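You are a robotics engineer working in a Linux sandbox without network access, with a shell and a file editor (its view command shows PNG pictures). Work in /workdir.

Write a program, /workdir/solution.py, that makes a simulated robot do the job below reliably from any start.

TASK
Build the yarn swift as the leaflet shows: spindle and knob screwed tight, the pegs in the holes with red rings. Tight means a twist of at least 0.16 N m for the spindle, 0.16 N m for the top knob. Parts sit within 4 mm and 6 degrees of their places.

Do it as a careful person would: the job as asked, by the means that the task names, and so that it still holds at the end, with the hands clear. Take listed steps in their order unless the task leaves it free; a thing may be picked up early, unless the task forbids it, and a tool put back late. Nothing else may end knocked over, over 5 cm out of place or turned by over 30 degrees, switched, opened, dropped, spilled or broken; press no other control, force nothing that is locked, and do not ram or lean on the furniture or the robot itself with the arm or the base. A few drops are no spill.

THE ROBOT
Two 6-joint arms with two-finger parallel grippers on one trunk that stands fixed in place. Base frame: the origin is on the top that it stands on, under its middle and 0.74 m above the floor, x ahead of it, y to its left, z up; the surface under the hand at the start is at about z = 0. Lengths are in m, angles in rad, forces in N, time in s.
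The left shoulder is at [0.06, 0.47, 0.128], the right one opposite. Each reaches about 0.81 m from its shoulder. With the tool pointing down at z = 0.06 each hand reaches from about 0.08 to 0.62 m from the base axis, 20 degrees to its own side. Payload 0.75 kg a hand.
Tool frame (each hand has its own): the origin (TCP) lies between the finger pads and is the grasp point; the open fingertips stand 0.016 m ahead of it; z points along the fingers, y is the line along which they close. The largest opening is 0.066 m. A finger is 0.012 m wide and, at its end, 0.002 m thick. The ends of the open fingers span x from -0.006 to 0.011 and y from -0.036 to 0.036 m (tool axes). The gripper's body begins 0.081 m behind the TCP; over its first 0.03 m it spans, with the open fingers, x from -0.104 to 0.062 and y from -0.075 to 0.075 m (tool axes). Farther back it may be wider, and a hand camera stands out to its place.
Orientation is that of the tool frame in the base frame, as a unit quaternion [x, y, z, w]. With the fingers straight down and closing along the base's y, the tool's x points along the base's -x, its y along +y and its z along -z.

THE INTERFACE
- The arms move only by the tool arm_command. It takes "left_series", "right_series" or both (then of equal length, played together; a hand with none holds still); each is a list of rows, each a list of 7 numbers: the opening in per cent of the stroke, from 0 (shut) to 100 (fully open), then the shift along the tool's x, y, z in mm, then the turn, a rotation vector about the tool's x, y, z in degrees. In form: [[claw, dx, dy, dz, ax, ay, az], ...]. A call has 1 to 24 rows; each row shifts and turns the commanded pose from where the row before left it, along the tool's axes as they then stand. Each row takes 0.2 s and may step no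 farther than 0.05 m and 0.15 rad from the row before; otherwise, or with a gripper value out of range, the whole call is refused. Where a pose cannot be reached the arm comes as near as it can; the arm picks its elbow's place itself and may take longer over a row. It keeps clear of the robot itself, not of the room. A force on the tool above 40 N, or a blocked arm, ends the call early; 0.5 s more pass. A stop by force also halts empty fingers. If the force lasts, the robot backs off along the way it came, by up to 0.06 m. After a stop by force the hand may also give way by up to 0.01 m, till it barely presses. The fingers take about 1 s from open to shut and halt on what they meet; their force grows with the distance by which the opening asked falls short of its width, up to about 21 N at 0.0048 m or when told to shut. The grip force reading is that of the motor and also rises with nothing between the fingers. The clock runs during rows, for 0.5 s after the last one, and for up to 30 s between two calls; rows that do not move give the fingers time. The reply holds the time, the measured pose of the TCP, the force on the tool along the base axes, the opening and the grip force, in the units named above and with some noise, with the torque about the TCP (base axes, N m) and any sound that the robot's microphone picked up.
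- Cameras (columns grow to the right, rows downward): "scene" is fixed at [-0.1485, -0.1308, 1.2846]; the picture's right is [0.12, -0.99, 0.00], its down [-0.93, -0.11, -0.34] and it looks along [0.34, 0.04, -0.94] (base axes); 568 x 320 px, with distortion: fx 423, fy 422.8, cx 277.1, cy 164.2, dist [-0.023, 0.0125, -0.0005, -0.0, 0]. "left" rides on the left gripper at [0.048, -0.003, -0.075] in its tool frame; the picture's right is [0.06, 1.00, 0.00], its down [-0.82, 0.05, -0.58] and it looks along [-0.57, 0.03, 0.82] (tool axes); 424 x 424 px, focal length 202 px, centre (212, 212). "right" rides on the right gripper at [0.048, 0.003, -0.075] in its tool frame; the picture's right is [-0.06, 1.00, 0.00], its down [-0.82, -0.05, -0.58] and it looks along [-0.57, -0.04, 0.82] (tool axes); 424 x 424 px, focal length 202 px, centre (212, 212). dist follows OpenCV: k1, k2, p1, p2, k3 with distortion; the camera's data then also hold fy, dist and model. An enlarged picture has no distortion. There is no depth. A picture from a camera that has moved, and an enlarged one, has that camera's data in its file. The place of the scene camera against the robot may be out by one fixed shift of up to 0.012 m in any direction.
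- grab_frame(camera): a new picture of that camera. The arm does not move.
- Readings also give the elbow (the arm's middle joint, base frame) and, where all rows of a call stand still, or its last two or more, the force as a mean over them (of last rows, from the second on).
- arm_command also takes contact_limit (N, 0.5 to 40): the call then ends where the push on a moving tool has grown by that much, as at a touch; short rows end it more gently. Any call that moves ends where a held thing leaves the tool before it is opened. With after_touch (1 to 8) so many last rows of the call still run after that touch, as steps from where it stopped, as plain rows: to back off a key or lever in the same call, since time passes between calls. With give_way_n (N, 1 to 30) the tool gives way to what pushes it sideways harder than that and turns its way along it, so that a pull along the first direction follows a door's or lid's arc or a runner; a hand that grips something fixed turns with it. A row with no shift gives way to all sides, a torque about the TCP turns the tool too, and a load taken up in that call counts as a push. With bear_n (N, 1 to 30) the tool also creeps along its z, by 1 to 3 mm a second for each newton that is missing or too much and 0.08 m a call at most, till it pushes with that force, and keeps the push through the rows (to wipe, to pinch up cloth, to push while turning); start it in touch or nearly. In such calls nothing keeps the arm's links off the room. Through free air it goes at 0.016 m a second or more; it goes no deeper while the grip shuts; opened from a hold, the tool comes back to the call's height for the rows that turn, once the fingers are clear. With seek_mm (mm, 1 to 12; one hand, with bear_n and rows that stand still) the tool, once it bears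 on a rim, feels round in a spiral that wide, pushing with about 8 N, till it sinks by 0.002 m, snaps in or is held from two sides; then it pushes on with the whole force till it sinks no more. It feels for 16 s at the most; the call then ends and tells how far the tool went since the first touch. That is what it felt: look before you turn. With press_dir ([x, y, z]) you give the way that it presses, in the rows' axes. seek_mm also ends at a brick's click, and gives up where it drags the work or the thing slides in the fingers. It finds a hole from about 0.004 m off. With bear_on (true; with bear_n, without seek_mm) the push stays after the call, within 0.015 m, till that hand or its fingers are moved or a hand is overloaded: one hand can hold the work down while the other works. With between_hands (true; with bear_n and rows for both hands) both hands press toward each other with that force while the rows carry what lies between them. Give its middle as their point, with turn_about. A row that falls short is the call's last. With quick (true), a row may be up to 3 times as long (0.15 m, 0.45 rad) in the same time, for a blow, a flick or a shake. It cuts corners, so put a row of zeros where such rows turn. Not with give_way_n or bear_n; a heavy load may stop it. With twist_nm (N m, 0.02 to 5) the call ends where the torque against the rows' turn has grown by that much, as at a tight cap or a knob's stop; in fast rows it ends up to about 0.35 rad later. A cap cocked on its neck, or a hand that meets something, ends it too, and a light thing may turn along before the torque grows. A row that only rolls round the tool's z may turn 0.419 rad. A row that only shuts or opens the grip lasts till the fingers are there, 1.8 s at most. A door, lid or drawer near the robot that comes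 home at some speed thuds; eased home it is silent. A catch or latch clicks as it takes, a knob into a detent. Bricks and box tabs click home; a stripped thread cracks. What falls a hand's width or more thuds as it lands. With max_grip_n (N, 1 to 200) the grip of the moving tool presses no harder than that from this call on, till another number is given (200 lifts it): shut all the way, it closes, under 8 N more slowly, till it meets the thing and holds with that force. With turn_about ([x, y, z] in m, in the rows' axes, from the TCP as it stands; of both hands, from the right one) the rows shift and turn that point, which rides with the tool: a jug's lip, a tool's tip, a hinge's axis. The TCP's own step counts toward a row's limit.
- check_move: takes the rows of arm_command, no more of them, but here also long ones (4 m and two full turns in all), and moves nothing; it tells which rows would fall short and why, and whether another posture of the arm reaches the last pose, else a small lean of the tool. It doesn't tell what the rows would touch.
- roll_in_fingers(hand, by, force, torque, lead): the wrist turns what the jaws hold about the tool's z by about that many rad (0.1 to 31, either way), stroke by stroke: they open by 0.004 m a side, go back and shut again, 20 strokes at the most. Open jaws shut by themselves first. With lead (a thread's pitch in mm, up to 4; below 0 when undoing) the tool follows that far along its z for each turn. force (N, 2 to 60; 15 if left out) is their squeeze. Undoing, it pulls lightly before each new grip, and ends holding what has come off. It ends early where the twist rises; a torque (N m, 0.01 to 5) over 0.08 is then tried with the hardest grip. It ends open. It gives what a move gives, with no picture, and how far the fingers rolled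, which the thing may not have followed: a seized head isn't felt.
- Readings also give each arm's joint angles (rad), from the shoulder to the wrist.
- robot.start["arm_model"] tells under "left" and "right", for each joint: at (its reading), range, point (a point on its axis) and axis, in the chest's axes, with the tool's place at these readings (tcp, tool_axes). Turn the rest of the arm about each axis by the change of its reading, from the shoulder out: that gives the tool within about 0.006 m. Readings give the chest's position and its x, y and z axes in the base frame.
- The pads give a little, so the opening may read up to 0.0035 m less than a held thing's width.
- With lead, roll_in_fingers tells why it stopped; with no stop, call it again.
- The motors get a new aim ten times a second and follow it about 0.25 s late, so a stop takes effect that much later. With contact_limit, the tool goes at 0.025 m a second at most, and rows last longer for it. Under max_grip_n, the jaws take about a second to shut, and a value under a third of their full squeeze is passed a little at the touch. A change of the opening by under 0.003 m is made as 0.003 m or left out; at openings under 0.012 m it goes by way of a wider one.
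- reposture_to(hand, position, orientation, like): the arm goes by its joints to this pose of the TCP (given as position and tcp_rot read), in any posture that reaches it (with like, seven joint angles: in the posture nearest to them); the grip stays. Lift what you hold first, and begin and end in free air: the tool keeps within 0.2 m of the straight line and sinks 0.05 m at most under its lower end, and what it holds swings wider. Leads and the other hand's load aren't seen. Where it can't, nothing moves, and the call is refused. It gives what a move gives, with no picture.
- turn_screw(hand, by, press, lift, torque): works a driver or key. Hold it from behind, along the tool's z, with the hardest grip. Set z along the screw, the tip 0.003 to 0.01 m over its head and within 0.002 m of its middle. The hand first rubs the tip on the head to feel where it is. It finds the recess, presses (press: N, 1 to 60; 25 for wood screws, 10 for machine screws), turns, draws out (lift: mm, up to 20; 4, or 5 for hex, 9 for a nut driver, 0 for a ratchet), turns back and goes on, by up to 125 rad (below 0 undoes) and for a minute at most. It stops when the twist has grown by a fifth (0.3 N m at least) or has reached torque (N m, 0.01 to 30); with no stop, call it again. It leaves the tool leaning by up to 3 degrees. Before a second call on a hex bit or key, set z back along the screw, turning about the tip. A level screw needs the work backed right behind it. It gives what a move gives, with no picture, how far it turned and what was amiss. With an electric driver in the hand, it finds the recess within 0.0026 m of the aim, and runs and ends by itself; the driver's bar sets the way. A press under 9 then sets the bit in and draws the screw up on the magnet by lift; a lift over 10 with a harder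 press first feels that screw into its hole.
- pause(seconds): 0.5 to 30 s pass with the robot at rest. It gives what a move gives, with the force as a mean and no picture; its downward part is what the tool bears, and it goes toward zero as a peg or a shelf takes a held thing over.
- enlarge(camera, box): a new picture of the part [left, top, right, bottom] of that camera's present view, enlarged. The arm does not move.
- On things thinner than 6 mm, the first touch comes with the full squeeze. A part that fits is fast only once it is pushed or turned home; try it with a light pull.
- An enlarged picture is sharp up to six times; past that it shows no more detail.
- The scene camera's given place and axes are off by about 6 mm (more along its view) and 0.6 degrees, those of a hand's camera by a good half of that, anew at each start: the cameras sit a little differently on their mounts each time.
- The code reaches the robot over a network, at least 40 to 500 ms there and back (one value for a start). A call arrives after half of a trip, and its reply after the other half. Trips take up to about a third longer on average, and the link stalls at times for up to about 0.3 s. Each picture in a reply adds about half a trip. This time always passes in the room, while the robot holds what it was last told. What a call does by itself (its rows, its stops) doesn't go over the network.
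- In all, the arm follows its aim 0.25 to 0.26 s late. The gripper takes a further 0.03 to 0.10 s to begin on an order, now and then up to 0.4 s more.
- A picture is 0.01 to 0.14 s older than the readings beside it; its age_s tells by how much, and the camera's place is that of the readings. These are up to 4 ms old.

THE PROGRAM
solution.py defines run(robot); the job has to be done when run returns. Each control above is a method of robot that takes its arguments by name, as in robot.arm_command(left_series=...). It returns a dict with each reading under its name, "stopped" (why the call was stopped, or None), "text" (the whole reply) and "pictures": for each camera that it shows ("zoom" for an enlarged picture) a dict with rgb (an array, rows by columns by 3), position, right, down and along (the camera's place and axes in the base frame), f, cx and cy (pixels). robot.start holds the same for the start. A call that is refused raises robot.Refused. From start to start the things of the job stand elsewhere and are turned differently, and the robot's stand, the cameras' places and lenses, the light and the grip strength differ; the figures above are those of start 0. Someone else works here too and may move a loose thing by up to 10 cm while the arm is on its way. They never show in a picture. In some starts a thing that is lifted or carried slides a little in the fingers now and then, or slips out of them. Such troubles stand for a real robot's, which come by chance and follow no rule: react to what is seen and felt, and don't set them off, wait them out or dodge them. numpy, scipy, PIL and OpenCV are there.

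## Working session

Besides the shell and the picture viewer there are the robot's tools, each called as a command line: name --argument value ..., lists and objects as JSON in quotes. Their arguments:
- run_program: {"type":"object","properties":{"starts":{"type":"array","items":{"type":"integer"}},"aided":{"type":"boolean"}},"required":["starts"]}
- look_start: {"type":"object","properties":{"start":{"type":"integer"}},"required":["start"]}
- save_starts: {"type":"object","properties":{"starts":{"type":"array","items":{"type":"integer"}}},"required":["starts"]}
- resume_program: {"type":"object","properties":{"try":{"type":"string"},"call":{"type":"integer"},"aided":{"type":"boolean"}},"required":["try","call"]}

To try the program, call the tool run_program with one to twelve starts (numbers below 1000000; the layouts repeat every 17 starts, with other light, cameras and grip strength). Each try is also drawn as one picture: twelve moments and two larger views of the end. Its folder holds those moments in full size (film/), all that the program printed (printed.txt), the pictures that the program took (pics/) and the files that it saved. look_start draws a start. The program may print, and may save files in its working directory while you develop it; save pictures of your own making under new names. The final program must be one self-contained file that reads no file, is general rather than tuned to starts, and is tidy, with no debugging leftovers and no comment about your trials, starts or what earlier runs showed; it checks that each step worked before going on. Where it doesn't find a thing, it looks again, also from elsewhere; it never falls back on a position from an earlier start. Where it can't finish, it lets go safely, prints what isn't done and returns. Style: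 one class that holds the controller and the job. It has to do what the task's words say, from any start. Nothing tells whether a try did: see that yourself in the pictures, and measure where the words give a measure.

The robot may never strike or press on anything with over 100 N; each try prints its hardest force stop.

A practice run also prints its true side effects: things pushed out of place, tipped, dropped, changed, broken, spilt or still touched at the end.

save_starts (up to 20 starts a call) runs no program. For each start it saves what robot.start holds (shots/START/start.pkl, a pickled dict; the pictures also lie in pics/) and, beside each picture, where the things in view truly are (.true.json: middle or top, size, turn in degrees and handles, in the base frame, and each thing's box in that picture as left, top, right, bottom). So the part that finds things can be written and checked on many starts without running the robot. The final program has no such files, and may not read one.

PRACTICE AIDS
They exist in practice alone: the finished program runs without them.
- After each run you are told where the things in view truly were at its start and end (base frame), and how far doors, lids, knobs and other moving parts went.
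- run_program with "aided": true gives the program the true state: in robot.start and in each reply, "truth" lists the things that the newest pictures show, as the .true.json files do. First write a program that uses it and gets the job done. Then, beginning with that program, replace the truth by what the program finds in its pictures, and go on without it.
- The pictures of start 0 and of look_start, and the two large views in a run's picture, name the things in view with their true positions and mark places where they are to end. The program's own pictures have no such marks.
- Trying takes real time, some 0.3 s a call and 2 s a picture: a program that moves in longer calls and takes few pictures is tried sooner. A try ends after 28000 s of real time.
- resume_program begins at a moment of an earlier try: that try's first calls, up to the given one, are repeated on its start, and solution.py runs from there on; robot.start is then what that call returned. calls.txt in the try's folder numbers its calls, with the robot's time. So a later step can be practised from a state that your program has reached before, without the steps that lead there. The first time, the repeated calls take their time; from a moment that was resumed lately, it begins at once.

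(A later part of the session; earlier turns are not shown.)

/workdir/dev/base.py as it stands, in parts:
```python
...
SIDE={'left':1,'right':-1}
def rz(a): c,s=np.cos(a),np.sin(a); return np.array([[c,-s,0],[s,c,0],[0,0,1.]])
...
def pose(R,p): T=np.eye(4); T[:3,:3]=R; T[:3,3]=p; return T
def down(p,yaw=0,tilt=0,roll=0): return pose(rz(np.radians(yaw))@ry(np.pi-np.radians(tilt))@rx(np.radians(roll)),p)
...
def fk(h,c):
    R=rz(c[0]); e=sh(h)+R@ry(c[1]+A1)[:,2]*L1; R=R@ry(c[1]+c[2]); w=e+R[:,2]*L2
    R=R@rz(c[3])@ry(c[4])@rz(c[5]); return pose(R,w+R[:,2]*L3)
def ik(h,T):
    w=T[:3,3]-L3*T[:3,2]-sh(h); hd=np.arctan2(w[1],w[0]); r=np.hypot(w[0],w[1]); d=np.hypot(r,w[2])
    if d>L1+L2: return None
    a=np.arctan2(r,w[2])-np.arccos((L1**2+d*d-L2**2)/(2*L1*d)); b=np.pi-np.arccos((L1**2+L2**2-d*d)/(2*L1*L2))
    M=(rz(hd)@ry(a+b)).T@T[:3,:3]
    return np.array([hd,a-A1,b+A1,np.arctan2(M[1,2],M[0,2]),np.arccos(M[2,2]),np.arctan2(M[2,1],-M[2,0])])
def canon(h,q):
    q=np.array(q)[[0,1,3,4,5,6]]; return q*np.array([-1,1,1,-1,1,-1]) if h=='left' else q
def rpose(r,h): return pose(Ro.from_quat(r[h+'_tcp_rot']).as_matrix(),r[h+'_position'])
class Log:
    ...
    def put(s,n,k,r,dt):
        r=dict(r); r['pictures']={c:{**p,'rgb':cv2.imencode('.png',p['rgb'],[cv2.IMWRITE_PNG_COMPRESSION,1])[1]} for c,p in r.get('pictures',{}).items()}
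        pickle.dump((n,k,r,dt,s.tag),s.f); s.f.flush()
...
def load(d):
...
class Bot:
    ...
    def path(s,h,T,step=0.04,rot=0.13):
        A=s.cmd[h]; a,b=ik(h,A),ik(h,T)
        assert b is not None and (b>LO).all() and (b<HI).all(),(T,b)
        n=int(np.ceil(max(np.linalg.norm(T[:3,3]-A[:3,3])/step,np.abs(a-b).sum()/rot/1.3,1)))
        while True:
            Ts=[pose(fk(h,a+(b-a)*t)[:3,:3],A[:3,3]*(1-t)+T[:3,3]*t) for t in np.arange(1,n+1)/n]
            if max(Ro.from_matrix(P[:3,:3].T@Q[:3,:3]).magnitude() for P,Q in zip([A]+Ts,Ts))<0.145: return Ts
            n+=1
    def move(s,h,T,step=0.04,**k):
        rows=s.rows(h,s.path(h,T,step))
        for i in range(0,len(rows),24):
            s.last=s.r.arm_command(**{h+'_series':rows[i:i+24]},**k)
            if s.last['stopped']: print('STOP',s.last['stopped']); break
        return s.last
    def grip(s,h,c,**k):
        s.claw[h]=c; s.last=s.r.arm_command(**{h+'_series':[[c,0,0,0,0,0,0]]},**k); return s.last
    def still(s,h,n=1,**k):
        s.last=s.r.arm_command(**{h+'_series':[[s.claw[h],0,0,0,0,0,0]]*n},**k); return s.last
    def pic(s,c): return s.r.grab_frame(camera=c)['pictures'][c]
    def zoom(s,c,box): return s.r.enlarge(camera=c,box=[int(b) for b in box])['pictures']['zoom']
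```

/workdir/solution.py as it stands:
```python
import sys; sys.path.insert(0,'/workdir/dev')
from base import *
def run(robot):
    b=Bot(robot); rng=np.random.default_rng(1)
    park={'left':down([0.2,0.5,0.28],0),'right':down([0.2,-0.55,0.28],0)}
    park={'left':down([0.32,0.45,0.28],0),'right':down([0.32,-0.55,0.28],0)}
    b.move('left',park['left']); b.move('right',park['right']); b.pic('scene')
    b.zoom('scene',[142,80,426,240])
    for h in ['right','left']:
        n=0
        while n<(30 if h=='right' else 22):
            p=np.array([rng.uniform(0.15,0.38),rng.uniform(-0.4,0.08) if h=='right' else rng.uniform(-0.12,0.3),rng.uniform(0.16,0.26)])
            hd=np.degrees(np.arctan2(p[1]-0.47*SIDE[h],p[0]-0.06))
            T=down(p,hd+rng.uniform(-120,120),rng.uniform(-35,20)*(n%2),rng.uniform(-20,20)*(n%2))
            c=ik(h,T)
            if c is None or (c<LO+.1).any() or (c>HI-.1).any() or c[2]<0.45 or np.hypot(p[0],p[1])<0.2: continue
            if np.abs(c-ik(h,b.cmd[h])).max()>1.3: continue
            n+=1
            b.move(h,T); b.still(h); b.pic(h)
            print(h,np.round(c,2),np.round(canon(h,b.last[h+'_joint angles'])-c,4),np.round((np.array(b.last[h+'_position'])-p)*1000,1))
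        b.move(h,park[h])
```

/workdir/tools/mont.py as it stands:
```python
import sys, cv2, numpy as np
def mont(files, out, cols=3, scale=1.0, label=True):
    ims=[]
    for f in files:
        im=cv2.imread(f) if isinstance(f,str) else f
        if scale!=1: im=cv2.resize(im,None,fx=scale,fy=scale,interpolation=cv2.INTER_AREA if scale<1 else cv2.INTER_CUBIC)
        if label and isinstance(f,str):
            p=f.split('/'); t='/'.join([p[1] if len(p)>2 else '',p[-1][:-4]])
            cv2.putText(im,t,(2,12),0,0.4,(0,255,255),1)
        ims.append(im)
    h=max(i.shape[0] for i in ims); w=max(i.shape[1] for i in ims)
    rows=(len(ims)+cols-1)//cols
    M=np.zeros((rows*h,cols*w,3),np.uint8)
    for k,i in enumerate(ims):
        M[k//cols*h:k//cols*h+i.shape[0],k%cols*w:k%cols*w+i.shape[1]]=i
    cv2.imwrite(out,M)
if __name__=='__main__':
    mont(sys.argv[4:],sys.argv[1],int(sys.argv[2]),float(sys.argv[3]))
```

```bash
cd /workdir; grep right runs/005_start0/printed.txt | cut -c7- | awk '{print}' | head -30; python3 tools/mont.py view/a.png 6 0.66 $(ls runs/005_start0/pics/*right.png | sed -n 2,25p)
```

```text
[ 0.96 -0.4   1.94 -0.    1.59  0.92] [ 0.0008 -0.0104  0.0129 -0.002  -0.004   0.0072] [-1.3 -2.3 -1.1]
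[1.24 0.09 1.55 0.05 1.74 1.81] [ 0.0007 -0.0057  0.0144 -0.0103 -0.013   0.0041] [ 1.2 -1.7 -2.1]
[ 0.75  0.15  1.42 -0.    1.58  1.99] [-0.0002 -0.0096  0.0049  0.002   0.0061 -0.0088] [-2.6 -1.5  1.6]
[ 1.06  0.71  0.52 -0.01  1.68  1.05] [-0.0043  0.0083 -0.0179 -0.0061  0.0142  0.0065] [ 3.2 -2.5 -0. ]
[ 0.34 -0.2   1.74 -0.    1.6   1.41] [ 0.004   0.0135 -0.0124  0.007  -0.0056  0.0017] [ 3.5  4.2 -0.8]
[ 0.34 -0.33  2.05  0.34  1.28  1.78] [-0.001   0.0086 -0.0018  0.004  -0.005  -0.006 ] [ 2.2  0.9 -1.2]
[ 0.91  0.43  0.92 -0.    1.79  0.66] [-0.0034  0.0032 -0.0052 -0.005   0.0063  0.0113] [ 2.3 -1.6  0.3]
[0.34 0.14 1.59 0.36 1.6  1.54] [ 0.0069  0.0119 -0.0003  0.0032 -0.0054 -0.0034] [ 0.2  3.2 -3.8]
[ 0.48 -0.24  1.94 -0.    1.45  0.33] [-0.0062  0.0101 -0.006   0.003  -0.0048  0.0088] [ 3.3  0.5 -0.9]
[ 0.83 -0.32  2.07  0.14  1.67  0.63] [-0.0049 -0.0006 -0.0035 -0.0067 -0.0094 -0.0064] [3.5 0.1 0.2]
[ 0.9   0.14  1.59 -0.    1.41  0.05] [-0.0031  0.0005  0.0042 -0.007   0.0007  0.0106] [ 1.5 -2.7 -1.5]
[ 0.94  0.15  1.6  -0.52  1.43 -1.17] [-0.0098  0.0004 -0.0121  0.0031  0.0053  0.0053] [ 3.4 -1.3  3.1]
[ 1.09 -0.21  1.95  0.    1.4  -1.43] [-0.0008  0.003   0.0035 -0.016  -0.0051  0.0123] [ 2.8 -0.9 -1.5]
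[ 0.96 -0.17  2.02  0.21  0.98 -0.18] [ 0.004  -0.0023 -0.0049 -0.0088 -0.0019 -0.0024] [1.3 1.5 2.2]
[ 0.55  0.05  1.45  0.    1.64 -0.44] [-0.0015 -0.005   0.0096  0.007  -0.0032  0.0027] [-2.2 -0.4 -0.8]
[1.16 0.59 0.94 0.07 1.86 0.21] [-0.0031  0.0107 -0.016  -0.0112  0.0061 -0.0044] [ 4.1  0.7 -1. ]
[ 0.98 -0.48  2.07 -0.    1.55  0.47] [ 0.004   0.001   0.0009  0.     -0.0096 -0.0021] [ 0.4  2.  -0.8]
[0.97 0.39 1.08 0.   1.45 0.88] [-0.0036 -0.0018  0.0056 -0.0048  0.0035 -0.0107] [ 1.3 -2.8 -0.6]
[ 1.02 -0.57  2.09  0.    1.62 -0.3 ] [-0.0092  0.0002 -0.0001 -0.007  -0.0107  0.0046] [ 4.   0.  -0.4]
[ 1.24  0.22  1.52 -0.09  1.82 -0.82] [-0.0051  0.0016  0.0033 -0.0113 -0.0064  0.0095] [ 4.  -1.2 -1.9]
[ 0.99 -0.58  2.26  0.    1.46 -0.15] [ 0.012  -0.0001 -0.0015 -0.009  -0.0051  0.0079] [0.5 1.8 0.1]
[ 1.12 -0.01  1.84  0.01  1.71 -0.39] [-0.0024 -0.0005  0.0049 -0.0068 -0.0061  0.0152] [ 1.7 -1.1 -1.6]
[ 0.64 -0.54  2.05  0.    1.63 -0.63] [ 0.0019 -0.0023 -0.0007 -0.002  -0.0035  0.0041] [0.6 0.5 0.5]
[0.93 0.6  0.99 0.49 2.   0.48] [-0.0096  0.0023 -0.006  -0.0093  0.0068  0.0015] [ 5.3 -2.8 -0.1]
[ 0.88  0.42  1.17 -0.    1.55  1.62] [ 0.0024  0.0293 -0.0225  0.      0.0127 -0.0043] [ 1.5  3.  -7.2]
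[0.79 0.53 1.11 0.59 1.74 1.7 ] [ 0.0017  0.0103 -0.0285 -0.0048  0.0104 -0.0005] [3.1 2.2 3.1]
[ 0.75  0.24  1.21 -0.    1.7   1.86] [ 0.0039  0.0193 -0.0096 -0.003   0.0027 -0.0014] [ 2.   2.8 -5. ]
[ 1.42 -0.95  2.49 -0.47  1.5   2.16] [-0.0897  0.0522 -0.0306  0.0174 -0.0491 -0.0417] [9.2 8.3 2.9]
[ 0.51 -0.53  2.08 -0.    1.59  1.9 ] [ 0.0022  0.0462 -0.0339  0.007   0.0061  0.0165] [7.7 6.5 0.8]
[1.09 0.33 1.13 0.14 2.06 0.91] [-0.0396  0.0634 -0.0986  0.0076  0.0511  0.0057] [19.3  4.7  1.2]
```

View /workdir/view/a.png

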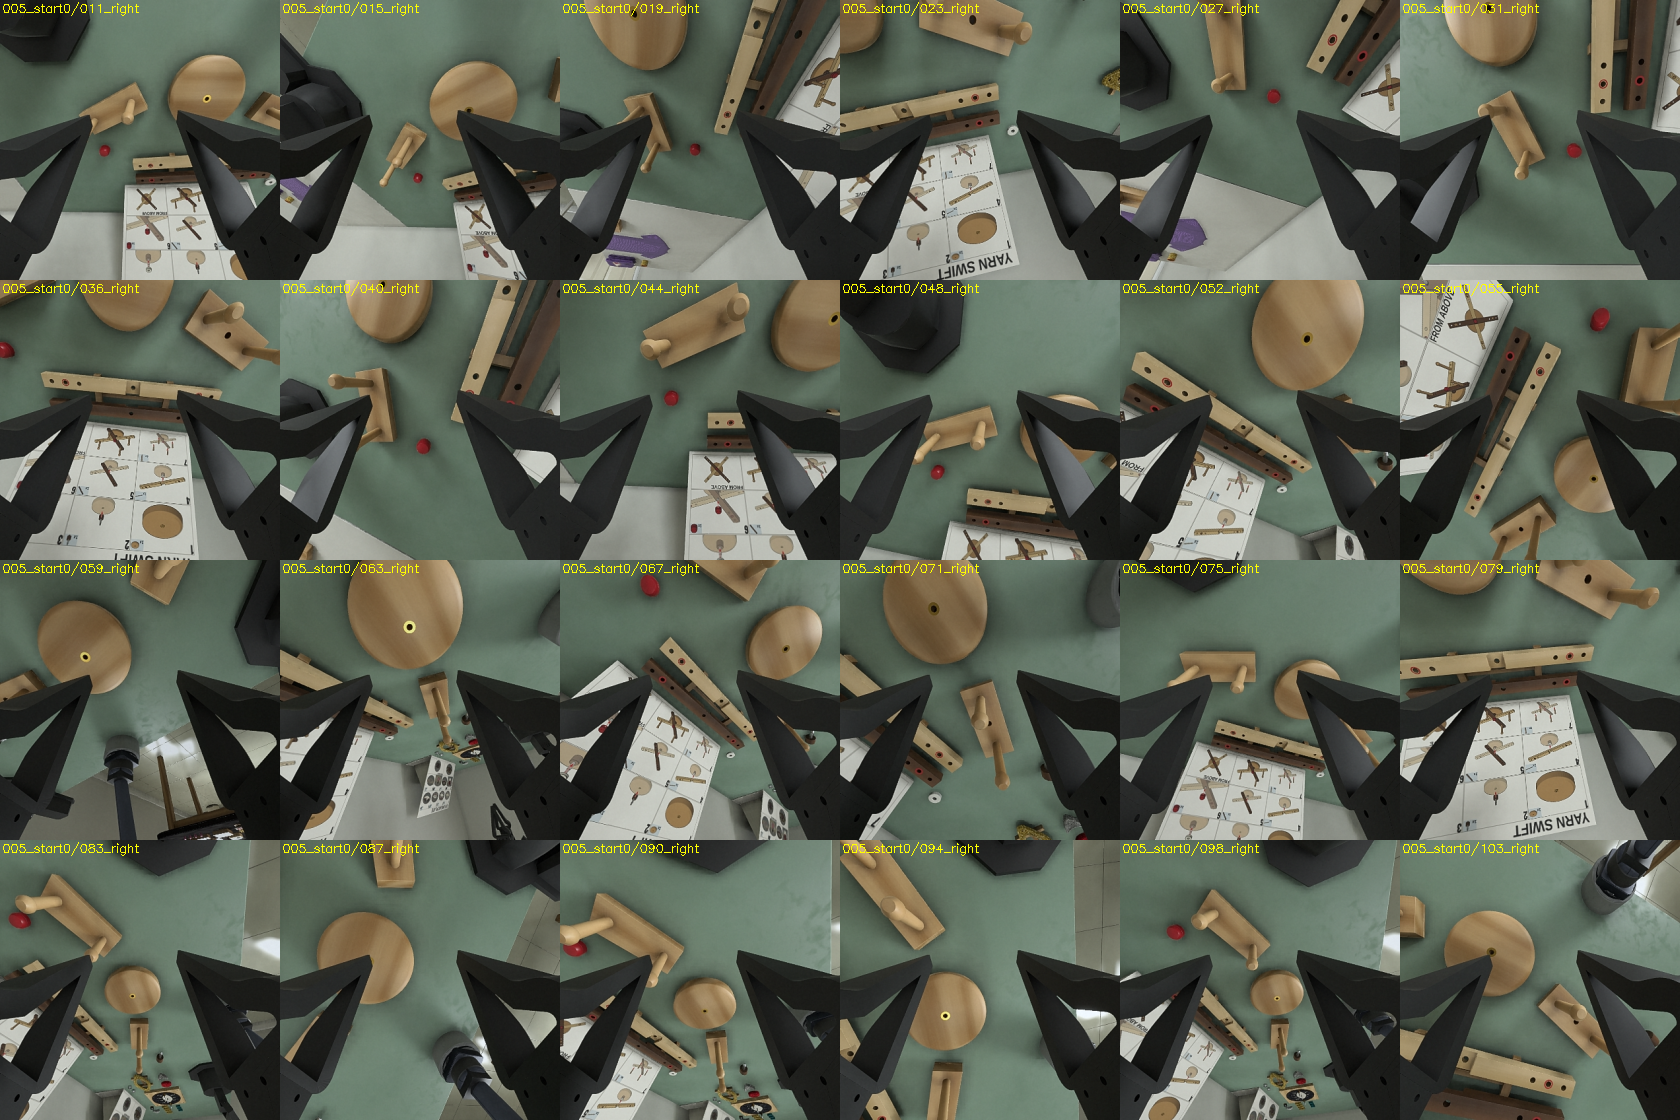

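```bash
cd /workdir; cat > dev/sfm.py <<'EOF'
import sys; sys.path.insert(0,'/workdir/dev')
from base import *
from scipy.sparse import lil_matrix, coo_matrix
from scipy.sparse.linalg import spsolve
np.set_printoptions(precision=2,suppress=True,linewidth=200)
def views(d):
    L=load(d); V=[]; last=None
    for n,k,r,dt,tag in L:
        if 't' in r: last=r
        if n=='grab_frame' and k['camera']!='scene':
            h=k['camera']; p=r['pictures'][h]
            V.append(dict(h=h,im=p['rgb'],C=pose(np.array([p['right'],p['down'],p['along']]).T,p['position']),T=rpose(last,h),q=canon(h,last[h+'_joint angles']),r=last))
            U,_,W=np.linalg.svd(V[-1]['C'][:3,:3]); V[-1]['C'][:3,:3]=U@W
    return V
def tracks(V):
    sift=cv2.SIFT_create(contrastThreshold=0.012)
    for h in SIDE:
        m=np.median([v['im'].max(2) for v in V if v['h']==h],0); sd=np.percentile([v['im'].max(2) for v in V if v['h']==h],85,axis=0)
        mask=cv2.erode((sd>95).astype(np.uint8),np.ones((9,9)))
        mask[:150]=1
        for v in V:
            if v['h']==h:
                kp,de=sift.detectAndCompute(cv2.cvtColor(v['im'],cv2.COLOR_RGB2GRAY),mask)
                v['x']=(np.array([k.pt for k in kp])+0.5-0.25-212)/202.2; de=np.sqrt(de/de.sum(1,keepdims=True)); v['de']=de
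    par={}
    def find(a):
        while par.setdefault(a,a)!=a: a=par[a]
        return a
    for i in range(len(V)):
        for j in range(i):
            a,b=V[i],V[j]; S=a['de']@b['de'].T
            o=np.argsort(-S,1)[:,:2]; d=np.sqrt(np.maximum(2-2*np.take_along_axis(S,o,1),0))
            g=np.where((d[:,0]<0.75*d[:,1])&(S.argmax(0)[o[:,0]]==np.arange(len(S))))[0]
            if len(g)<12: continue
            xa,xb=a['x'][g],b['x'][o[g,0]]
            ra=np.c_[xa,np.ones(len(g))]@a['C'][:3,:3].T; rb=np.c_[xb,np.ones(len(g))]@b['C'][:3,:3].T
            n=np.cross(ra,rb); n/=np.linalg.norm(n,axis=1,keepdims=True)
            ok=np.abs(n@(a['C'][:3,3]-b['C'][:3,3]))<0.04
            if ok.sum()<12: continue
            g,xa,xb=g[ok],xa[ok],xb[ok]
            E,m=cv2.findEssentialMat(xa,xb,np.eye(3),cv2.RANSAC,0.999,0.8/202)
            if m is None or m.sum()<12: continue
            for k in g[m.ravel()>0]: par[find((i,tuple(np.round(a['x'][k],4))))]=find((j,tuple(np.round(b['x'][o[k,0]],4))))
    G={}
    for a in list(par): G.setdefault(find(a),[]).append(a)
    obs=[];X=[]
    for g in G.values():
        if len(g)<3 or len({a[0] for a in g})<len(g): continue
        A=np.zeros((3,3));B=np.zeros(3)
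        for i,x in g:
            d=V[i]['C'][:3,:3]@np.r_[x,1]; d/=np.linalg.norm(d); P=np.eye(3)-np.outer(d,d); A+=P;B+=P@V[i]['C'][:3,3]
        if np.linalg.eigvalsh(A)[0]<0.03: continue
        p=np.linalg.solve(A,B)
        if np.linalg.norm(p)>1.2 or any((np.linalg.inv(V[i]['C'])@np.r_[p,1])[2]<0.1 for i,x in g): continue
        obs+=[(i,len(X),*x) for i,x in g]; X.append(p)
    return np.array(obs),np.array(X)
def skew(v): return np.stack([np.stack([0*v[:,0],-v[:,2],v[:,1]],1),np.stack([v[:,2],0*v[:,0],-v[:,0]],1),np.stack([-v[:,1],v[:,0],0*v[:,0]],1)],1)
def ba(V,obs,X):
    C=np.array([v['C'] for v in V]); C0=C.copy(); X=X.copy(); ci,pi=obs[:,0].astype(int),obs[:,1].astype(int); n=len(V)
    for it in range(40):
        R=C[ci,:3,:3]; d=X[pi]-C[ci,:3,3]; y=np.einsum('nji,nj->ni',R,d); r=(y[:,:2]/y[:,2:]-obs[:,2:])*202
        s=max(0.5,20*0.7**it); w=1/np.sqrt(1+(r**2).sum(1)/s**2)/max(s,0.5)
        P=np.zeros((len(y),2,3)); P[:,0,0]=P[:,1,1]=1/y[:,2]; P[:,:,2]=-y[:,:2]/y[:,2:]**2; P=202*P@R.transpose(0,2,1)
        J=np.concatenate([-P,P@skew(d),P],2)*w[:,None,None]
        cols=np.c_[ci[:,None]*6+np.arange(6),6*n+pi[:,None]*3+np.arange(3)]
        Js=coo_matrix((J.ravel(),(np.repeat(np.arange(2*len(y)),9),np.repeat(cols,2,0).ravel())),shape=(2*len(y),6*n+3*len(X))).tocsr()
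        pw=np.r_[np.tile([1/0.03]*3+[1/0.2]*3,n),np.zeros(3*len(X))]**2
        pr=np.r_[np.c_[C[:,:3,3]-C0[:,:3,3],Ro.from_matrix(C[:,:3,:3]@C0[:,:3,:3].transpose(0,2,1)).as_rotvec()].ravel(),np.zeros(3*len(X))]
        from scipy.sparse import diags
        H=(Js.T@Js+diags(pw+100)).tocsc(); dx=-spsolve(H,Js.T@(r*w[:,None]).ravel()+pw*pr)
        dc=dx[:6*n].reshape(n,6); C[:,:3,3]+=dc[:,:3]; C[:,:3,:3]=Ro.from_rotvec(dc[:,3:]).as_matrix()@C[:,:3,:3]; X+=dx[6*n:].reshape(-1,3)
    e=np.linalg.norm(r,axis=1); print('median px',np.median(e),'inl',(e<1).mean(),len(X))
    Hi=np.linalg.inv(H.toarray())[:6*n,:6*n]
    return C,X,np.bincount(ci[e<1],minlength=n),e,Hi
if __name__=='__main__':
    for d in sys.argv[1:]:
        V=views(d); obs,X=tracks(V); C,X,cnt,e,Hi=ba(V,obs,X)
        pickle.dump((V,obs,X,C,cnt,e,Hi),open(d+'/sfm.pkl','wb')); print(cnt)
EOF
time python3 dev/sfm.py runs/005_start0 runs/005_start17 runs/005_start6
python3 - <<'EOF'
import sys; sys.path.insert(0,'/workdir/dev')
from sfm import *
V,obs,X,C,cnt,e,Hi=pickle.load(open('/workdir/runs/005_start0/sfm.pkl','rb'))
for v,c,n in zip(V,C,cnt):
    if n<40: continue
    T=c@np.linalg.inv(v['C'])@v['T']; Rh=rz(v['q'][0])
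    print(v['h'][0],n,v['q'],'dp',(T[:3,3]-v['T'][:3,3])@Rh*1000,'dr',Ro.from_matrix(T[:3,:3]@v['T'][:3,:3].T).as_rotvec(degrees=True)@Rh)
EOF
```

```text
median px 0.21955871993898846 inl 0.8771241830065359 425
[68 17 21 80  0  6 80  6 49 19 52 42  0 39 69 14 88 78 23  0 28  0 28  0 44  0 23 13  0 63 66 40 61 64 57  3  2 67 62 57 52 57 60  5 59 16 68 64  0 79 81 43]
median px 0.253864669562312 inl 0.871903520208605 559
[103  37  24  99   6   4  92   6  62  19  69  49   0  46  94  12 132  99  32   0  39   0  44   4  57   9  25  15   0 106  80  57  92  80  64   9   7  76  77  79  82  63  82  13  64  25  90  76   0
  87 133  55]
median px 0.23986476726387485 inl 0.8626943005181347 431
[81 46 37 53  7 11 68 10 53 46 32 29  0 18 63 13 56 64 11  0 15  0 14 16 50  2 46 17  0 55 86 37 35 71 68  4  5 55 82 75 39 54 53 17 53 29 66 64 15 71 81 25]
r 68 [ 0.96 -0.41  1.96 -0.    1.59  0.93] dp [ 2.3   0.23 -1.73] dr [ 0.85  1.41 -1.06]
r 80 [ 1.06  0.71  0.5  -0.02  1.7   1.06] dp [ 2.73 -4.15  0.8 ] dr [ 0.44  1.26 -0.99]
r 80 [ 0.91  0.43  0.92 -0.01  1.8   0.67] dp [ 1.04 -1.16  0.74] dr [ 0.68  1.2  -0.98]
r 49 [ 0.48 -0.23  1.93  0.    1.45  0.34] dp [ 0.28  3.77 -2.82] dr [ 1.33  1.5  -1.09]
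r 52 [ 0.89  0.14  1.6  -0.01  1.41  0.06] dp [-0.73 -0.31  0.38] dr [ 1.02  1.37 -1.07]
r 42 [ 0.93  0.15  1.59 -0.52  1.44 -1.16] dp [-6.43 -3.57 -2.19] dr [ 0.65  1.1  -2.26]
r 69 [ 0.55  0.05  1.46  0.01  1.64 -0.44] dp [-4.11  1.74 -1.74] dr [ 1.22  1.35 -1.05]
r 88 [ 0.98 -0.48  2.07  0.    1.54  0.47] dp [ 0.25  2.16 -4.17] dr [ 0.62  1.21 -1.1 ]
r 78 [ 0.97  0.38  1.09 -0.    1.46  0.87] dp [ 2.39 -2.26  0.91] dr [ 0.69  1.3  -1.07]
r 44 [0.89 0.45 1.15 0.   1.56 1.62] dp [ 5.25 -4.04  0.65] dr [ 0.59  1.44 -1.24]
r 63 [1.05 0.4  1.03 0.14 2.11 0.92] dp [ 4.41 -2.22  2.5 ] dr [ 0.4   1.42 -0.84]
l 66 [-1.24  0.15  1.48 -0.    1.51 -0.52] dp [ 0.66 -7.64 -0.19] dr [ 0.49 -1.71 -1.18]
l 40 [-1.26  0.51  1.    0.08  2.08 -0.44] dp [-2.14 -7.17 -5.17] dr [ 0.55 -1.77 -1.26]
l 61 [-1.02  0.41  1.1  -0.    1.64 -0.87] dp [ 1.64 -7.68 -4.37] dr [ 1.2  -1.99 -1.06]
l 64 [-1.07 -0.21  1.85  0.29  1.4  -0.51] dp [ 1.86 -5.14  0.48] dr [ 0.93 -1.74 -1.66]
l 57 [-0.95  0.26  1.32 -0.    1.57 -1.74] dp [ 4.4  -4.53 -0.52] dr [ 0.72 -1.67 -1.03]
l 67 [-1.26  0.26  1.22  0.14  1.96 -1.86] dp [ 3.5  -4.57 -3.21] dr [ 0.47 -1.61 -1.22]
l 62 [-0.87 -0.35  1.84 -0.    1.65 -2.06] dp [ 6.29 -1.65  3.22] dr [ 0.76 -1.63 -0.93]
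l 57 [-0.73 -0.14  1.77  0.18  1.37 -2.13] dp [ 8.1  -0.78  4.54] dr [ 0.81 -1.5  -1.31]
l 52 [-0.92 -0.14  1.87 -0.    1.4  -1.47] dp [ 3.99 -3.31  1.6 ] dr [ 0.79 -1.73 -1.09]
l 57 [-0.74 -0.37  1.91 -0.17  1.41 -1.69] dp [ 5.95 -2.32  4.17] dr [ 0.97 -1.73 -0.62]
l 60 [-1.19  0.6   0.68  0.    1.86 -1.87] dp [ 4.36 -7.46 -2.41] dr [ 0.59 -1.69 -0.88]
l 59 [-1.18  0.57  0.84 -0.01  1.73 -2.06] dp [ 4.06 -6.8  -1.48] dr [ 0.49 -1.66 -0.98]
l 68 [-0.96 -0.46  2.16 -0.    1.43 -1.63] dp [ 3.83 -1.59  2.8 ] dr [ 0.72 -1.72 -1.07]
l 64 [-1.28  0.45  1.1   0.14  1.68 -1.98] dp [ 4.39 -5.5  -1.51] dr [ 0.28 -1.53 -1.23]
l 79 [-1.07  0.11  1.56  0.15  1.66 -1.89] dp [ 3.83 -3.18 -0.56] dr [ 0.46 -1.55 -1.37]
l 81 [-1.18  0.2   1.33 -0.    1.61 -0.77] dp [ 1.84 -7.24 -1.02] dr [ 0.72 -1.71 -1.14]
l 43 [-0.52 -0.09  1.6  -0.16  1.59  0.53] dp [ 0.43 -1.24  2.08] dr [ 1.28 -2.15 -0.74]
real	0m55.788s
user	1m13.218s
sys	0m2.564s
```

```bash
cd /workdir; cat > dev/fitmodel.py <<'EOF'
import sys; sys.path.insert(0,'/workdir/dev')
from sfm import *
from scipy.optimize import least_squares
def expo(v): return pose(Ro.from_rotvec(v[3:]).as_matrix(),v[:3])
def grav(h,q):
    # rough gravity torque on each joint
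    def U(q):
        R=rz(q[0]); e=R@ry(q[1]+A1)[:,2]*L1; R=R@ry(q[1]+q[2]); w=e+R[:,2]*L2; T=fk(h,q)
        return 9.81*(0.8*e[2]*0.7+0.8*(e[2]+w[2])/2+0.9*((T@[-0.0,0,-0.11,1])[2]))
    return np.array([-(U(q+1e-4*d)-U(q-1e-4*d))/2e-4 for d in np.eye(6)])
for d in sys.argv[1:]:
    V,obs,X,C,cnt,e,Hi=pickle.load(open(d+'/sfm.pkl','rb'))
    good=np.where(cnt>=12)[0]; ix=(good[:,None]*6+np.arange(6)).ravel(); W=np.linalg.cholesky(np.linalg.inv(Hi[np.ix_(ix,ix)]*0.2+np.diag(np.tile([1e-4**2]*3+[5e-4**2]*3,len(good))))).T
    for v in V: v['qq']=ik(v['h'],v['T']); v['g']=grav(v['h'],v['qq']); v['M']=np.linalg.inv(fk(v['h'],v['qq']))@v['C']
    for v,u in zip(V[1:],V): v['dir']=np.sign(v['qq']-u['qq'])
    V[0]['dir']=np.zeros(6)
    names=['off','mount','sag','gain','lash','base']
    sig=dict(off=[.05]*6,mount=[.004]*3+[.008]*3,sag=[.01]*6,gain=[.02]*6,lash=[.01]*6,base=[.003]*3+[.01]*3)
    for use in [['off','mount'],['off','mount','sag'],['off','mount','gain'],['off','mount','lash'],['off','mount','base'],names]:
        def unpack(x): 
            P={h:{n:np.zeros(6) for n in names} for h in SIDE}; k=7
            for h in SIDE:
                for n in use: P[h][n]=x[k:k+6]*sig[n]; k+=6
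            return P
        def res(x,raw=False):
            P=unpack(x); G=expo(x[:6]*0.01); out=[]
            for i in good:
                v=V[i];p=P[v['h']]; S=pose(np.eye(3),sh(v['h']))
                c=S@expo(p['base'])@np.linalg.inv(S)@fk(v['h'],v['qq']+p['off']+p['sag']*v['g']+p['gain']*(v['qq']-[0,0,1.5,0,1.5,0])+p['lash']*v['dir'])@v['M']@expo(p['mount'])
                c=G@c; c[:3,3]*=1+x[6]*0.01
                out.append(np.r_[c[:3,3]-C[i,:3,3],Ro.from_matrix(c[:3,:3]@C[i,:3,:3].T).as_rotvec()])
            out=np.array(out)
            return out if raw else np.r_[W@out.ravel(),x[7:],x[:7]*0.01]
        s=least_squares(res,np.zeros(7+12*len(use)),loss='soft_l1',f_scale=2,max_nfev=12); o=res(s.x,True); k=cnt[good]>40
        print(d,use,'cost',round(s.cost),'n',len(ix),'rms mm',np.sqrt((o[k,:3]**2).mean())*1000,'deg',np.degrees(np.sqrt((o[k,3:]**2).mean())))
        if len(use) in(2,6):
            for h,p in unpack(s.x).items(): print('   ',h,*[f'{n} {p[n]*1000}' for n in use])
EOF
time python3 dev/fitmodel.py runs/005_start0 runs/005_start17 runs/005_start6
```

```text
runs/005_start0 ['off', 'mount'] cost 192 n 234 rms mm 2.0136162004870015 deg 0.38110816805062175
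    left off [-23.77   2.92  -7.98   6.59 -36.55   3.9 ] mount [-1.51 -4.29  3.13  0.12 -0.56  0.05]
    right off [-23.58  -1.45   3.01   9.36  38.76   7.01] mount [ 4.3  -0.02 -2.17 -2.22  1.68  0.39]
runs/005_start0 ['off', 'mount', 'sag'] cost 271 n 234 rms mm 4.081644115371294 deg 0.5391001865673629
runs/005_start0 ['off', 'mount', 'gain'] cost 180 n 234 rms mm 1.5810479933933155 deg 0.19975868737340888
runs/005_start0 ['off', 'mount', 'lash'] cost 193 n 234 rms mm 2.4211247256484936 deg 0.5409057925842209
runs/005_start0 ['off', 'mount', 'base'] cost 230 n 234 rms mm 3.6724247091718722 deg 0.5332950034032293
runs/005_start0 ['off', 'mount', 'sag', 'gain', 'lash', 'base'] cost 158 n 234 rms mm 2.04088497708078 deg 0.5007495864110011
    left off [-23.4   -3.48  -4.38   7.33 -36.02   3.24] mount [-1.77 -4.32  2.27 -0.74 -0.13  0.42] sag [ 0.    0.05 -0.63 -0.09 -1.09 -0.  ] gain [-0.73  0.95  0.06  0.85 -2.8   0.64] lash [ 0.11 -0.36 -0.53 -0.03  0.12 -0.03] base [-0.39  0.47 -0.29  2.75  4.17 -0.93]
    right off [-22.76   5.02   6.71  10.95  39.13   6.83] mount [ 4.35 -0.39 -1.81 -2.7   1.44  0.21] sag [ 0.   -0.59 -0.95  0.23 -0.68  0.  ] gain [ 2.22  1.96 -1.53 -1.2  -3.01  0.64] lash [-0.18 -0.05  0.08  0.19  0.28  0.26] base [ 0.52  0.02  0.35  1.77 -4.71 -0.91]
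runs/005_start17 ['off', 'mount'] cost 355 n 240 rms mm 4.307364102243797 deg 0.36795074403384725
    left off [-23.75   4.4  -11.76   8.28 -34.    -3.4 ] mount [ 1.06 -0.7  -1.65  0.6   1.96  1.02]
    right off [-23.47   1.06   5.03  10.21  35.53   5.7 ] mount [ 1.17  0.67  0.47  1.95 -1.38 -1.06]
runs/005_start17 ['off', 'mount', 'sag'] cost 266 n 240 rms mm 1.266156826788262 deg 0.1486515397581493
runs/005_start17 ['off', 'mount', 'gain'] cost 233 n 240 rms mm 2.8533586530433053 deg 0.13094705830270034
runs/005_start17 ['off', 'mount', 'lash'] cost 230 n 240 rms mm 1.1078987811019612 deg 0.14903318050301462
runs/005_start17 ['off', 'mount', 'base'] cost 354 n 240 rms mm 4.261851509595879 deg 0.35615582401383195
runs/005_start17 ['off', 'mount', 'sag', 'gain', 'lash', 'base'] cost 202 n 240 rms mm 4.212699535810886 deg 0.19146154661660286
    left off [-23.82  -2.13  -4.11   7.85 -35.2   -4.06] mount [ 0.81  1.01 -5.48  0.26  2.73  1.53] sag [-0.   -0.13 -1.04 -0.22 -1.23  0.  ] gain [-2.2   0.57  0.06  1.26 -2.74  0.73] lash [ 0.51 -0.84 -1.1  -0.3   0.04 -0.3 ] base [-0.18  0.89 -0.37  3.2   4.75 -0.95]
    right off [-20.53   7.99  -5.63  11.15  36.75   6.24] mount [ 1.8   1.45  0.91  5.37 -3.26 -2.67] sag [-0.   -0.77  2.39 -0.06  1.43  0.  ] gain [0.67 6.15 0.66 0.03 1.64 0.15] lash [-0.13  0.18  0.15 -0.15  0.14  0.08] base [ 0.39  0.13  0.28  3.61 -8.14 -0.81]
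runs/005_start6 ['off', 'mount'] cost 262 n 246 rms mm 2.0563580412510833 deg 0.4318066065033401
    left off [ 20.04  -3.59   2.47 -60.31  -2.93  29.95] mount [ 0.77 -1.93 -6.53 -1.36 -0.93  0.24]
    right off [  9.86  -0.99  -1.3  -33.73  -6.14 -60.48] mount [-0.89 -0.38  2.56 -2.82  1.59 -0.36]
runs/005_start6 ['off', 'mount', 'sag'] cost 345 n 246 rms mm 2.8820099885609913 deg 0.6948221474850064
runs/005_start6 ['off', 'mount', 'gain'] cost 239 n 246 rms mm 2.8377844870980673 deg 0.6551391522710345
runs/005_start6 ['off', 'mount', 'lash'] cost 268 n 246 rms mm 2.8642173137600273 deg 0.6882518004251755
runs/005_start6 ['off', 'mount', 'base'] cost 214 n 246 rms mm 2.447508993365194 deg 0.4740288003895391
runs/005_start6 ['off', 'mount', 'sag', 'gain', 'lash', 'base'] cost 390 n 246 rms mm 2.886412615539512 deg 0.6728146838892105
    left off [ 14.33 -11.82   5.62 -59.32  -3.96  24.5 ] mount [ 0.24 -1.84 -2.19  1.89 -0.35  0.47] sag [-0.    0.08  0.34  0.56 -0.37 -0.  ] gain [-0.92  1.61 -2.25 -2.97  0.43 -2.84] lash [ 0.52  0.58  1.14 -0.47 -0.08  0.23] base [ 0.11  0.1   0.16 -1.78 -0.25  0.57]
    right off [  8.58  -0.11   2.67 -33.49  -8.95 -58.54] mount [-0.31  0.86  1.27 -1.6   0.82 -1.18] sag [-0.   -0.02  0.13 -0.16 -0.19 -0.  ] gain [ 0.25 -0.19 -1.73  0.91  0.85 -0.58] lash [-0.02  0.15  0.12  0.36 -0.35  0.05] base [-0.11 -0.1  -0.15  0.15  0.22  0.34]
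real	1m6.536s
user	1m21.029s
sys	0m0.212s
```

```bash
cd /workdir; python3 - <<'EOF'
import re
s=open('dev/fitmodel.py').read()
s=s.replace("s=least_squares(res,np.zeros(7+12*len(use)),loss='soft_l1',f_scale=2,max_nfev=12); o=res(s.x,True); k=cnt[good]>40",
"""x=np.zeros(7+12*len(use))
        for it in range(5):
            r=res(x); J=np.array([(res(x+1e-4*d)-r)/1e-4 for d in np.eye(len(x))]).T
            w=1/np.sqrt(1+r**2/9) if it>1 else np.ones(len(r)); x=x-np.linalg.lstsq(J*w[:,None],r*w,rcond=None)[0]
        class s: pass
        s.x=x; r=res(x); s.cost=(9*np.log(1+r**2/9)).sum(); o=res(s.x,True); k=cnt[good]>40""")
s=s.replace("'rms mm',np.sqrt((o[k,:3]**2).mean())*1000,'deg',np.degrees(np.sqrt((o[k,3:]**2).mean())))","'rms mm %.2f deg %.3f'%(o[k,:3].std(0).mean()*1000,np.degrees(o[k,3:].std(0).mean())))")
s=s.replace("in(2,6)","in(2,)").replace(",names]:",",['off','mount','sag','lash']]:").replace("if len(use) in(2,):","if len(use) in(2,4):")
open('dev/fitmodel.py','w').write(s)
EOF
time python3 dev/fitmodel.py runs/005_start0 runs/005_start17 runs/005_start6 | cut -c1-230
```

```text
runs/005_start0 ['off', 'mount'] cost 369 n 234 rms mm 1.11 deg 0.140
    left off [-23.84   2.83  -7.87   6.65 -36.68   4.2 ] mount [-1.51 -4.3   3.19  0.2  -0.37 -0.19]
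    right off [-23.6   -1.35   2.97   9.32  38.79   6.99] mount [ 4.3  -0.01 -2.17 -2.14  1.66  0.43]
runs/005_start0 ['off', 'mount', 'sag'] cost 355 n 234 rms mm 1.12 deg 0.139
runs/005_start0 ['off', 'mount', 'gain'] cost 345 n 234 rms mm 1.09 deg 0.138
runs/005_start0 ['off', 'mount', 'lash'] cost 355 n 234 rms mm 1.07 deg 0.136
runs/005_start0 ['off', 'mount', 'base'] cost 321 n 234 rms mm 0.96 deg 0.111
runs/005_start0 ['off', 'mount', 'sag', 'lash'] cost 345 n 234 rms mm 1.07 deg 0.136
    left off [-23.42   1.29 -10.23   6.58 -36.51   4.33] mount [-1.56 -4.68  3.57  0.29 -0.38 -0.07] sag [-0.    0.13  0.76  1.41  3.84 -0.  ] lash [-0.12 -0.28 -0.33 -0.21  0.12  0.32]
    right off [-23.38   0.45  13.06   9.31  38.4    6.78] mount [ 4.26 -0.2  -2.06 -2.66  1.75  0.48] sag [ 0.   -0.1  -2.81  0.39  2.6  -0.  ] lash [-0.13 -0.21 -0.07 -0.08  0.21  0.36]
runs/005_start17 ['off', 'mount'] cost 467 n 240 rms mm 0.91 deg 0.112
    left off [-22.37   3.94  -8.3    6.86 -36.46  -3.17] mount [ 1.04  1.33 -4.65  1.54  2.7   0.88]
    right off [-22.52  -0.97   1.75  10.08  38.13   6.78] mount [ 1.56  1.39  0.54  4.53 -2.39 -2.91]
runs/005_start17 ['off', 'mount', 'sag'] cost 447 n 240 rms mm 0.95 deg 0.112
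runs/005_start17 ['off', 'mount', 'gain'] cost 439 n 240 rms mm 0.92 deg 0.110
runs/005_start17 ['off', 'mount', 'lash'] cost 439 n 240 rms mm 0.84 deg 0.111
runs/005_start17 ['off', 'mount', 'base'] cost 391 n 240 rms mm 0.98 deg 0.090
runs/005_start17 ['off', 'mount', 'sag', 'lash'] cost 429 n 240 rms mm 0.85 deg 0.110
    left off [-22.4    3.23  -1.21   6.41 -36.1   -3.09] mount [ 1.08  0.97 -4.22  1.84  2.85  0.38] sag [ 0.   -0.08 -1.7   2.07  4.92  0.  ] lash [ 0.1  -0.64 -0.61 -0.43  0.08  0.2 ]
    right off [-21.88  -1.72  -0.95  10.07  37.36   6.62] mount [ 1.64  1.67  0.45  4.7  -2.68 -2.86] sag [ 0.    0.11  1.07 -2.67 -1.03 -0.  ] lash [-0.07 -0.01  0.11 -0.36  0.33  0.15]
runs/005_start6 ['off', 'mount'] cost 494 n 246 rms mm 1.04 deg 0.115
    left off [ 20.1   -3.79   2.52 -60.42  -2.91  29.17] mount [ 0.82 -1.94 -6.45 -1.26 -1.33  0.91]
    right off [  9.99  -0.82  -1.33 -33.86  -6.18 -61.58] mount [-0.87 -0.35  2.56 -2.78  1.05  0.6 ]
runs/005_start6 ['off', 'mount', 'sag'] cost 454 n 246 rms mm 1.00 deg 0.103
runs/005_start6 ['off', 'mount', 'gain'] cost 435 n 246 rms mm 0.88 deg 0.104
runs/005_start6 ['off', 'mount', 'lash'] cost 471 n 246 rms mm 0.98 deg 0.111
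runs/005_start6 ['off', 'mount', 'base'] cost 398 n 246 rms mm 0.98 deg 0.110
runs/005_start6 ['off', 'mount', 'sag', 'lash'] cost 444 n 246 rms mm 0.92 deg 0.104
    left off [ 18.92  -9.61   1.38 -59.53  -3.06  28.83] mount [ 0.72 -1.63 -6.86 -0.96 -0.94  0.58] sag [ 0.    0.5   0.92 -1.83 -4.1   0.  ] lash [ 0.23 -0.24 -0.05 -0.11  0.27  0.03]
    right off [ 11.03  -4.18  -0.01 -34.06  -5.85 -60.62] mount [-0.81 -0.33  2.6  -2.65  1.09  0.3 ] sag [ 0.    0.12 -0.1   0.75  0.07  0.  ] lash [ 0.11 -0.09 -0.24  0.16  0.03 -0.  ]
real	0m40.768s
user	0m42.630s
sys	0m0.235s
```

```bash
cd /workdir; cat >> dev/base.py <<'EOF'

def expo(v): v=np.array(v,float); return pose(Ro.from_rotvec(v[3:]).as_matrix(),v[:3])
OFF0={'left':np.array([-23.84,2.83,-7.87,6.65,-36.68,4.2])/1000,'right':np.array([-23.6,-1.35,2.97,9.32,38.79,6.99])/1000}
MNT0={'left':np.array([-1.51,-4.3,3.19,0.2,-0.37,-0.19])/1000,'right':np.array([4.3,-0.01,-2.17,-2.14,1.66,0.43])/1000}
class CBot(Bot):
    off=OFF0; mnt=MNT0
    def __init__(s,robot):
        super().__init__(robot); s.bias={h:np.zeros(6) for h in SIDE}
    def q(s,h): return ik(h,rpose(s.last,h))+s.off[h]
    def T(s,h): return fk(h,s.q(h))
    def go(s,h,T,step=0.04,**k):
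        q=ik(h,T); assert q is not None,T
        return s.move(h,fk(h,q-s.off[h]+s.bias[h]),step,**k)
    def settle(s,h,T,n=2,back=0.008,axis=None):
        q=ik(h,T); U=T.copy(); U[:3,3]-=0.005*(np.array([0,0,-1.]) if axis is None else axis); sg=np.where(q-ik(h,U)>=-1e-4,1,-1); errs=[]
        for i in range(n):
            qc=q-s.off[h]+s.bias[h]
            rows=s.rows(h,[fk(h,qc-sg*0.02*a) for a in (1,1,0.6,0.25,0,0)])
            s.last=s.r.arm_command(**{h+'_series':rows}); e=q-s.q(h); errs.append((s.T(h)[:3,3]-T[:3,3])*1000)
            if i<n-1: s.bias[h]=s.bias[h]+e
        return errs
    def cam(s,h,p):
        C=pose(np.array([p['right'],p['down'],p['along']]).T,p['position']); Tr=rpose(s.last,h)
        return s.T(h)@np.linalg.inv(Tr)@C@expo(s.mnt[h])
    def look(s,h,X,rad):
        p=s.r.start['pictures'][h]; C=pose(np.array([p['right'],p['down'],p['along']]).T,p['position'])
        C=s.T(h)@np.linalg.inv(rpose(s.r.start,h))@C@expo(s.mnt[h]); y=np.linalg.inv(C)@np.r_[X,1]
        u=y[:2]/y[2]*202.2+212; w=max(rad/y[2]*202.2,35); u=np.clip(u,w,424-w)
        return s.zoom(h,[u[0]-w,u[1]-w,u[0]+w,u[1]+w])
def aim(X,dist,yaw,tilt):
    """tool pose whose camera looks at X, a little above the picture's middle"""
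    T=down([0,0,0],yaw,tilt); a=np.radians(12); T[:3,3]=np.array(X)-T[:3,:3]@(np.array([0.048,0,-0.075])+dist*np.array([-np.sin(a),0,np.cos(a)])); return T
EOF
cat > solution.py <<'EOF'
import sys; sys.path.insert(0,'/workdir/dev')
from base import *
def run(robot):
    b=CBot(robot); out=open('out.txt','w'); np.set_printoptions(precision=2,suppress=True)
    def see(h,name,X,rad,dist,yaw,tilt):
        T=aim(X,dist,yaw,tilt); U=T.copy(); U[2,3]=max(U[2,3],0.2); A=b.T(h); A[2,3]=max(A[2,3],0.2)
        b.go(h,A); b.go(h,U); b.go(h,T); b.still(h); b.r.tag=name; b.look(h,X,rad); b.r.tag=''
    b.go('left',down([0.25,0.3,0.25],0))
    see('right','foot hole',[0.237,-0.147,0.034],0.016,0.13,30,-10)
    see('right','foot',[0.237,-0.147,0.02],0.09,0.25,30,40)
    see('right','knob top',[0.389,-0.392,0.012],0.025,0.15,-130,-10)
    see('right','knob side',[0.389,-0.392,0.012],0.025,0.2,-20,30)
    see('right','peg',[0.244,-0.303,0.06],0.065,0.2,60,50) if False else None
    see('right','pale notch',[0.417,-0.111,0.025],0.03,0.16,0,15)
    see('right','pale end',[0.428,-0.266,0.03],0.055,0.16,0,0)
    see('right','arms',[0.449,-0.108,0.03],0.11,0.25,0,20)
    see('right','peg',[0.27,0.0,0.06],0.065,0.22,80,45)
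    b.go('right',down([0.25,-0.2,0.25],0))
    see('left','spindle',[0.253,0.215,0.015],0.042,0.15,-22,-12)
    see('left','spindle2',[0.253,0.215,0.015],0.042,0.2,-112,20)
    see('left','washer',[0.53,0.14,0.004],0.025,0.2,-30,25)
    b.go('left',down([0.25,0.15,0.25],-90)); b.go('right',down([0.25,-0.13,0.22],0))
    b.go('left',down([0.25,0.1,0.25],-90,70)); b.still('left'); b.r.tag='hand side'; b.pic('left')
    b.go('right',down([0.25,-0.13,0.22],90)); b.still('left'); b.r.tag='hand front'; b.pic('left')
    b.go('right',down([0.25,-0.13,0.22],-90)); b.still('left'); b.r.tag='hand back'; b.pic('left')
    b.grip('right',0); b.r.tag='hand back shut'; b.pic('left'); b.grip('right',100); b.r.tag=''
    b.go('left',down([0.25,0.3,0.25],0))
    for p in [[0.237,-0.147,0.15],[0.237,-0.145,0.15],[0.235,-0.145,0.15],[0.35,-0.05,0.15],[0.2,-0.25,0.16]]:
        T=down(p,20); b.go('right',T); print(*b.settle('right',T,4),file=out)
        for i in range(3):
            T[2,3]-=0.006; b.go('right',T,0.003); print('   down',(b.T('right')[:3,3]-T[:3,3])*1000,file=out)
EOF
```

```text
(no output)
```

run_program --starts '[0]'

```text
start 0: the program crashed; ended at 171 s after 80 calls; force stops 0; side effects: none; picture: runs/006_start0/film.png
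truly, at the start (base frame, m): swift foot middle [0.237, -0.147, 0.017], turned 88.0 degrees; thick washer middle [0.53, 0.14, 0.004], turned -84.0 degrees; pale arm middle [0.417, -0.111, 0.021], turned -86.0 degrees; dark arm middle [0.481, -0.106, 0.021], turned -86.0 degrees; yarn peg middle [0.304, 0.094, 0.061], turned 70.0 degrees; yarn peg middle [0.27, 0.0, 0.061], turned 70.0 degrees; yarn peg middle [0.244, -0.303, 0.061], turned 115.0 degrees; yarn peg middle [0.287, -0.394, 0.061], turned 115.0 degrees; spindle middle [0.253, 0.215, 0.015], turned -112.0 degrees; top knob middle [0.389, -0.392, 0.012], turned -100.0 degrees; spindle rack middle [0.287, 0.047, 0.012], turned -110.0 degrees; arm rest middle [0.449, -0.108, 0.006], turned -86.0 degrees; peg holder middle [0.266, -0.349, 0.012], turned -65.0 degrees; leaflet middle [0.638, -0.136, 0.133], turned -87.0 degrees
truly, at the end (base frame, m): swift foot middle [0.237, -0.147, 0.017], turned 88.0 degrees; thick washer middle [0.53, 0.14, 0.004], turned -84.0 degrees; pale arm middle [0.417, -0.111, 0.021], turned -86.0 degrees; dark arm middle [0.481, -0.106, 0.021], turned -86.0 degrees; yarn peg middle [0.304, 0.094, 0.061], turned 70.0 degrees; yarn peg middle [0.27, 0.0, 0.061], turned 70.0 degrees; yarn peg middle [0.244, -0.303, 0.061], turned 115.0 degrees; yarn peg middle [0.287, -0.394, 0.061], turned 115.0 degrees; spindle middle [0.253, 0.215, 0.015], turned -112.0 degrees; top knob middle [0.389, -0.392, 0.012], turned -100.0 degrees; peg holder middle [0.266, -0.349, 0.012], turned -65.0 degrees; arm rest middle [0.449, -0.108, 0.006], turned -86.0 degrees; spindle rack middle [0.287, 0.047, 0.012], turned -110.0 degrees; eye white middle [0.298, 0.429, 0.006], turned -90.0 degrees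; lid frame middle [0.413, 0.455, 0.015], turned -90.0 degrees; frame rest middle [0.413, 0.455, 0.005], turned -90.0 degrees
Traceback (most recent call last):
  File "solution.py", line 29, in run
    T=down(p,20); b.go('right',T); print(*b.settle('right',T,4),file=out)
                                          ~~~~~~~~^^^^^^^^^^^^^
  File "/workdir/dev/base.py", line 89, in settle
    s.last=s.r.arm_command(**{h+'_series':rows}); e=q-s.q(h); errs.append((s.T(h)[:3,3]-T[:3,3])*1000)
           ~~~~~~~~~~~~~~~^^^^^^^^^^^^^^^^^^^^^^
  File "/workdir/dev/base.py", line 31, in f
    t=time.time(); r=getattr(s.r,n)(**k); s.put(n,k,r,time.time()-t); return r
                     ~~~~~~~~~~~~~~^^^^^
Refused: row 1 steps farther than a row can; nothing moved
```

```bash
cd /workdir; d=$(ls -dt runs/* | head -1); cat $d/out.txt;  python3 tools/mont.py view/a.png 4 1 $(ls $d/pics/*.png | tail -n +4)
```

```text
(no output)
```

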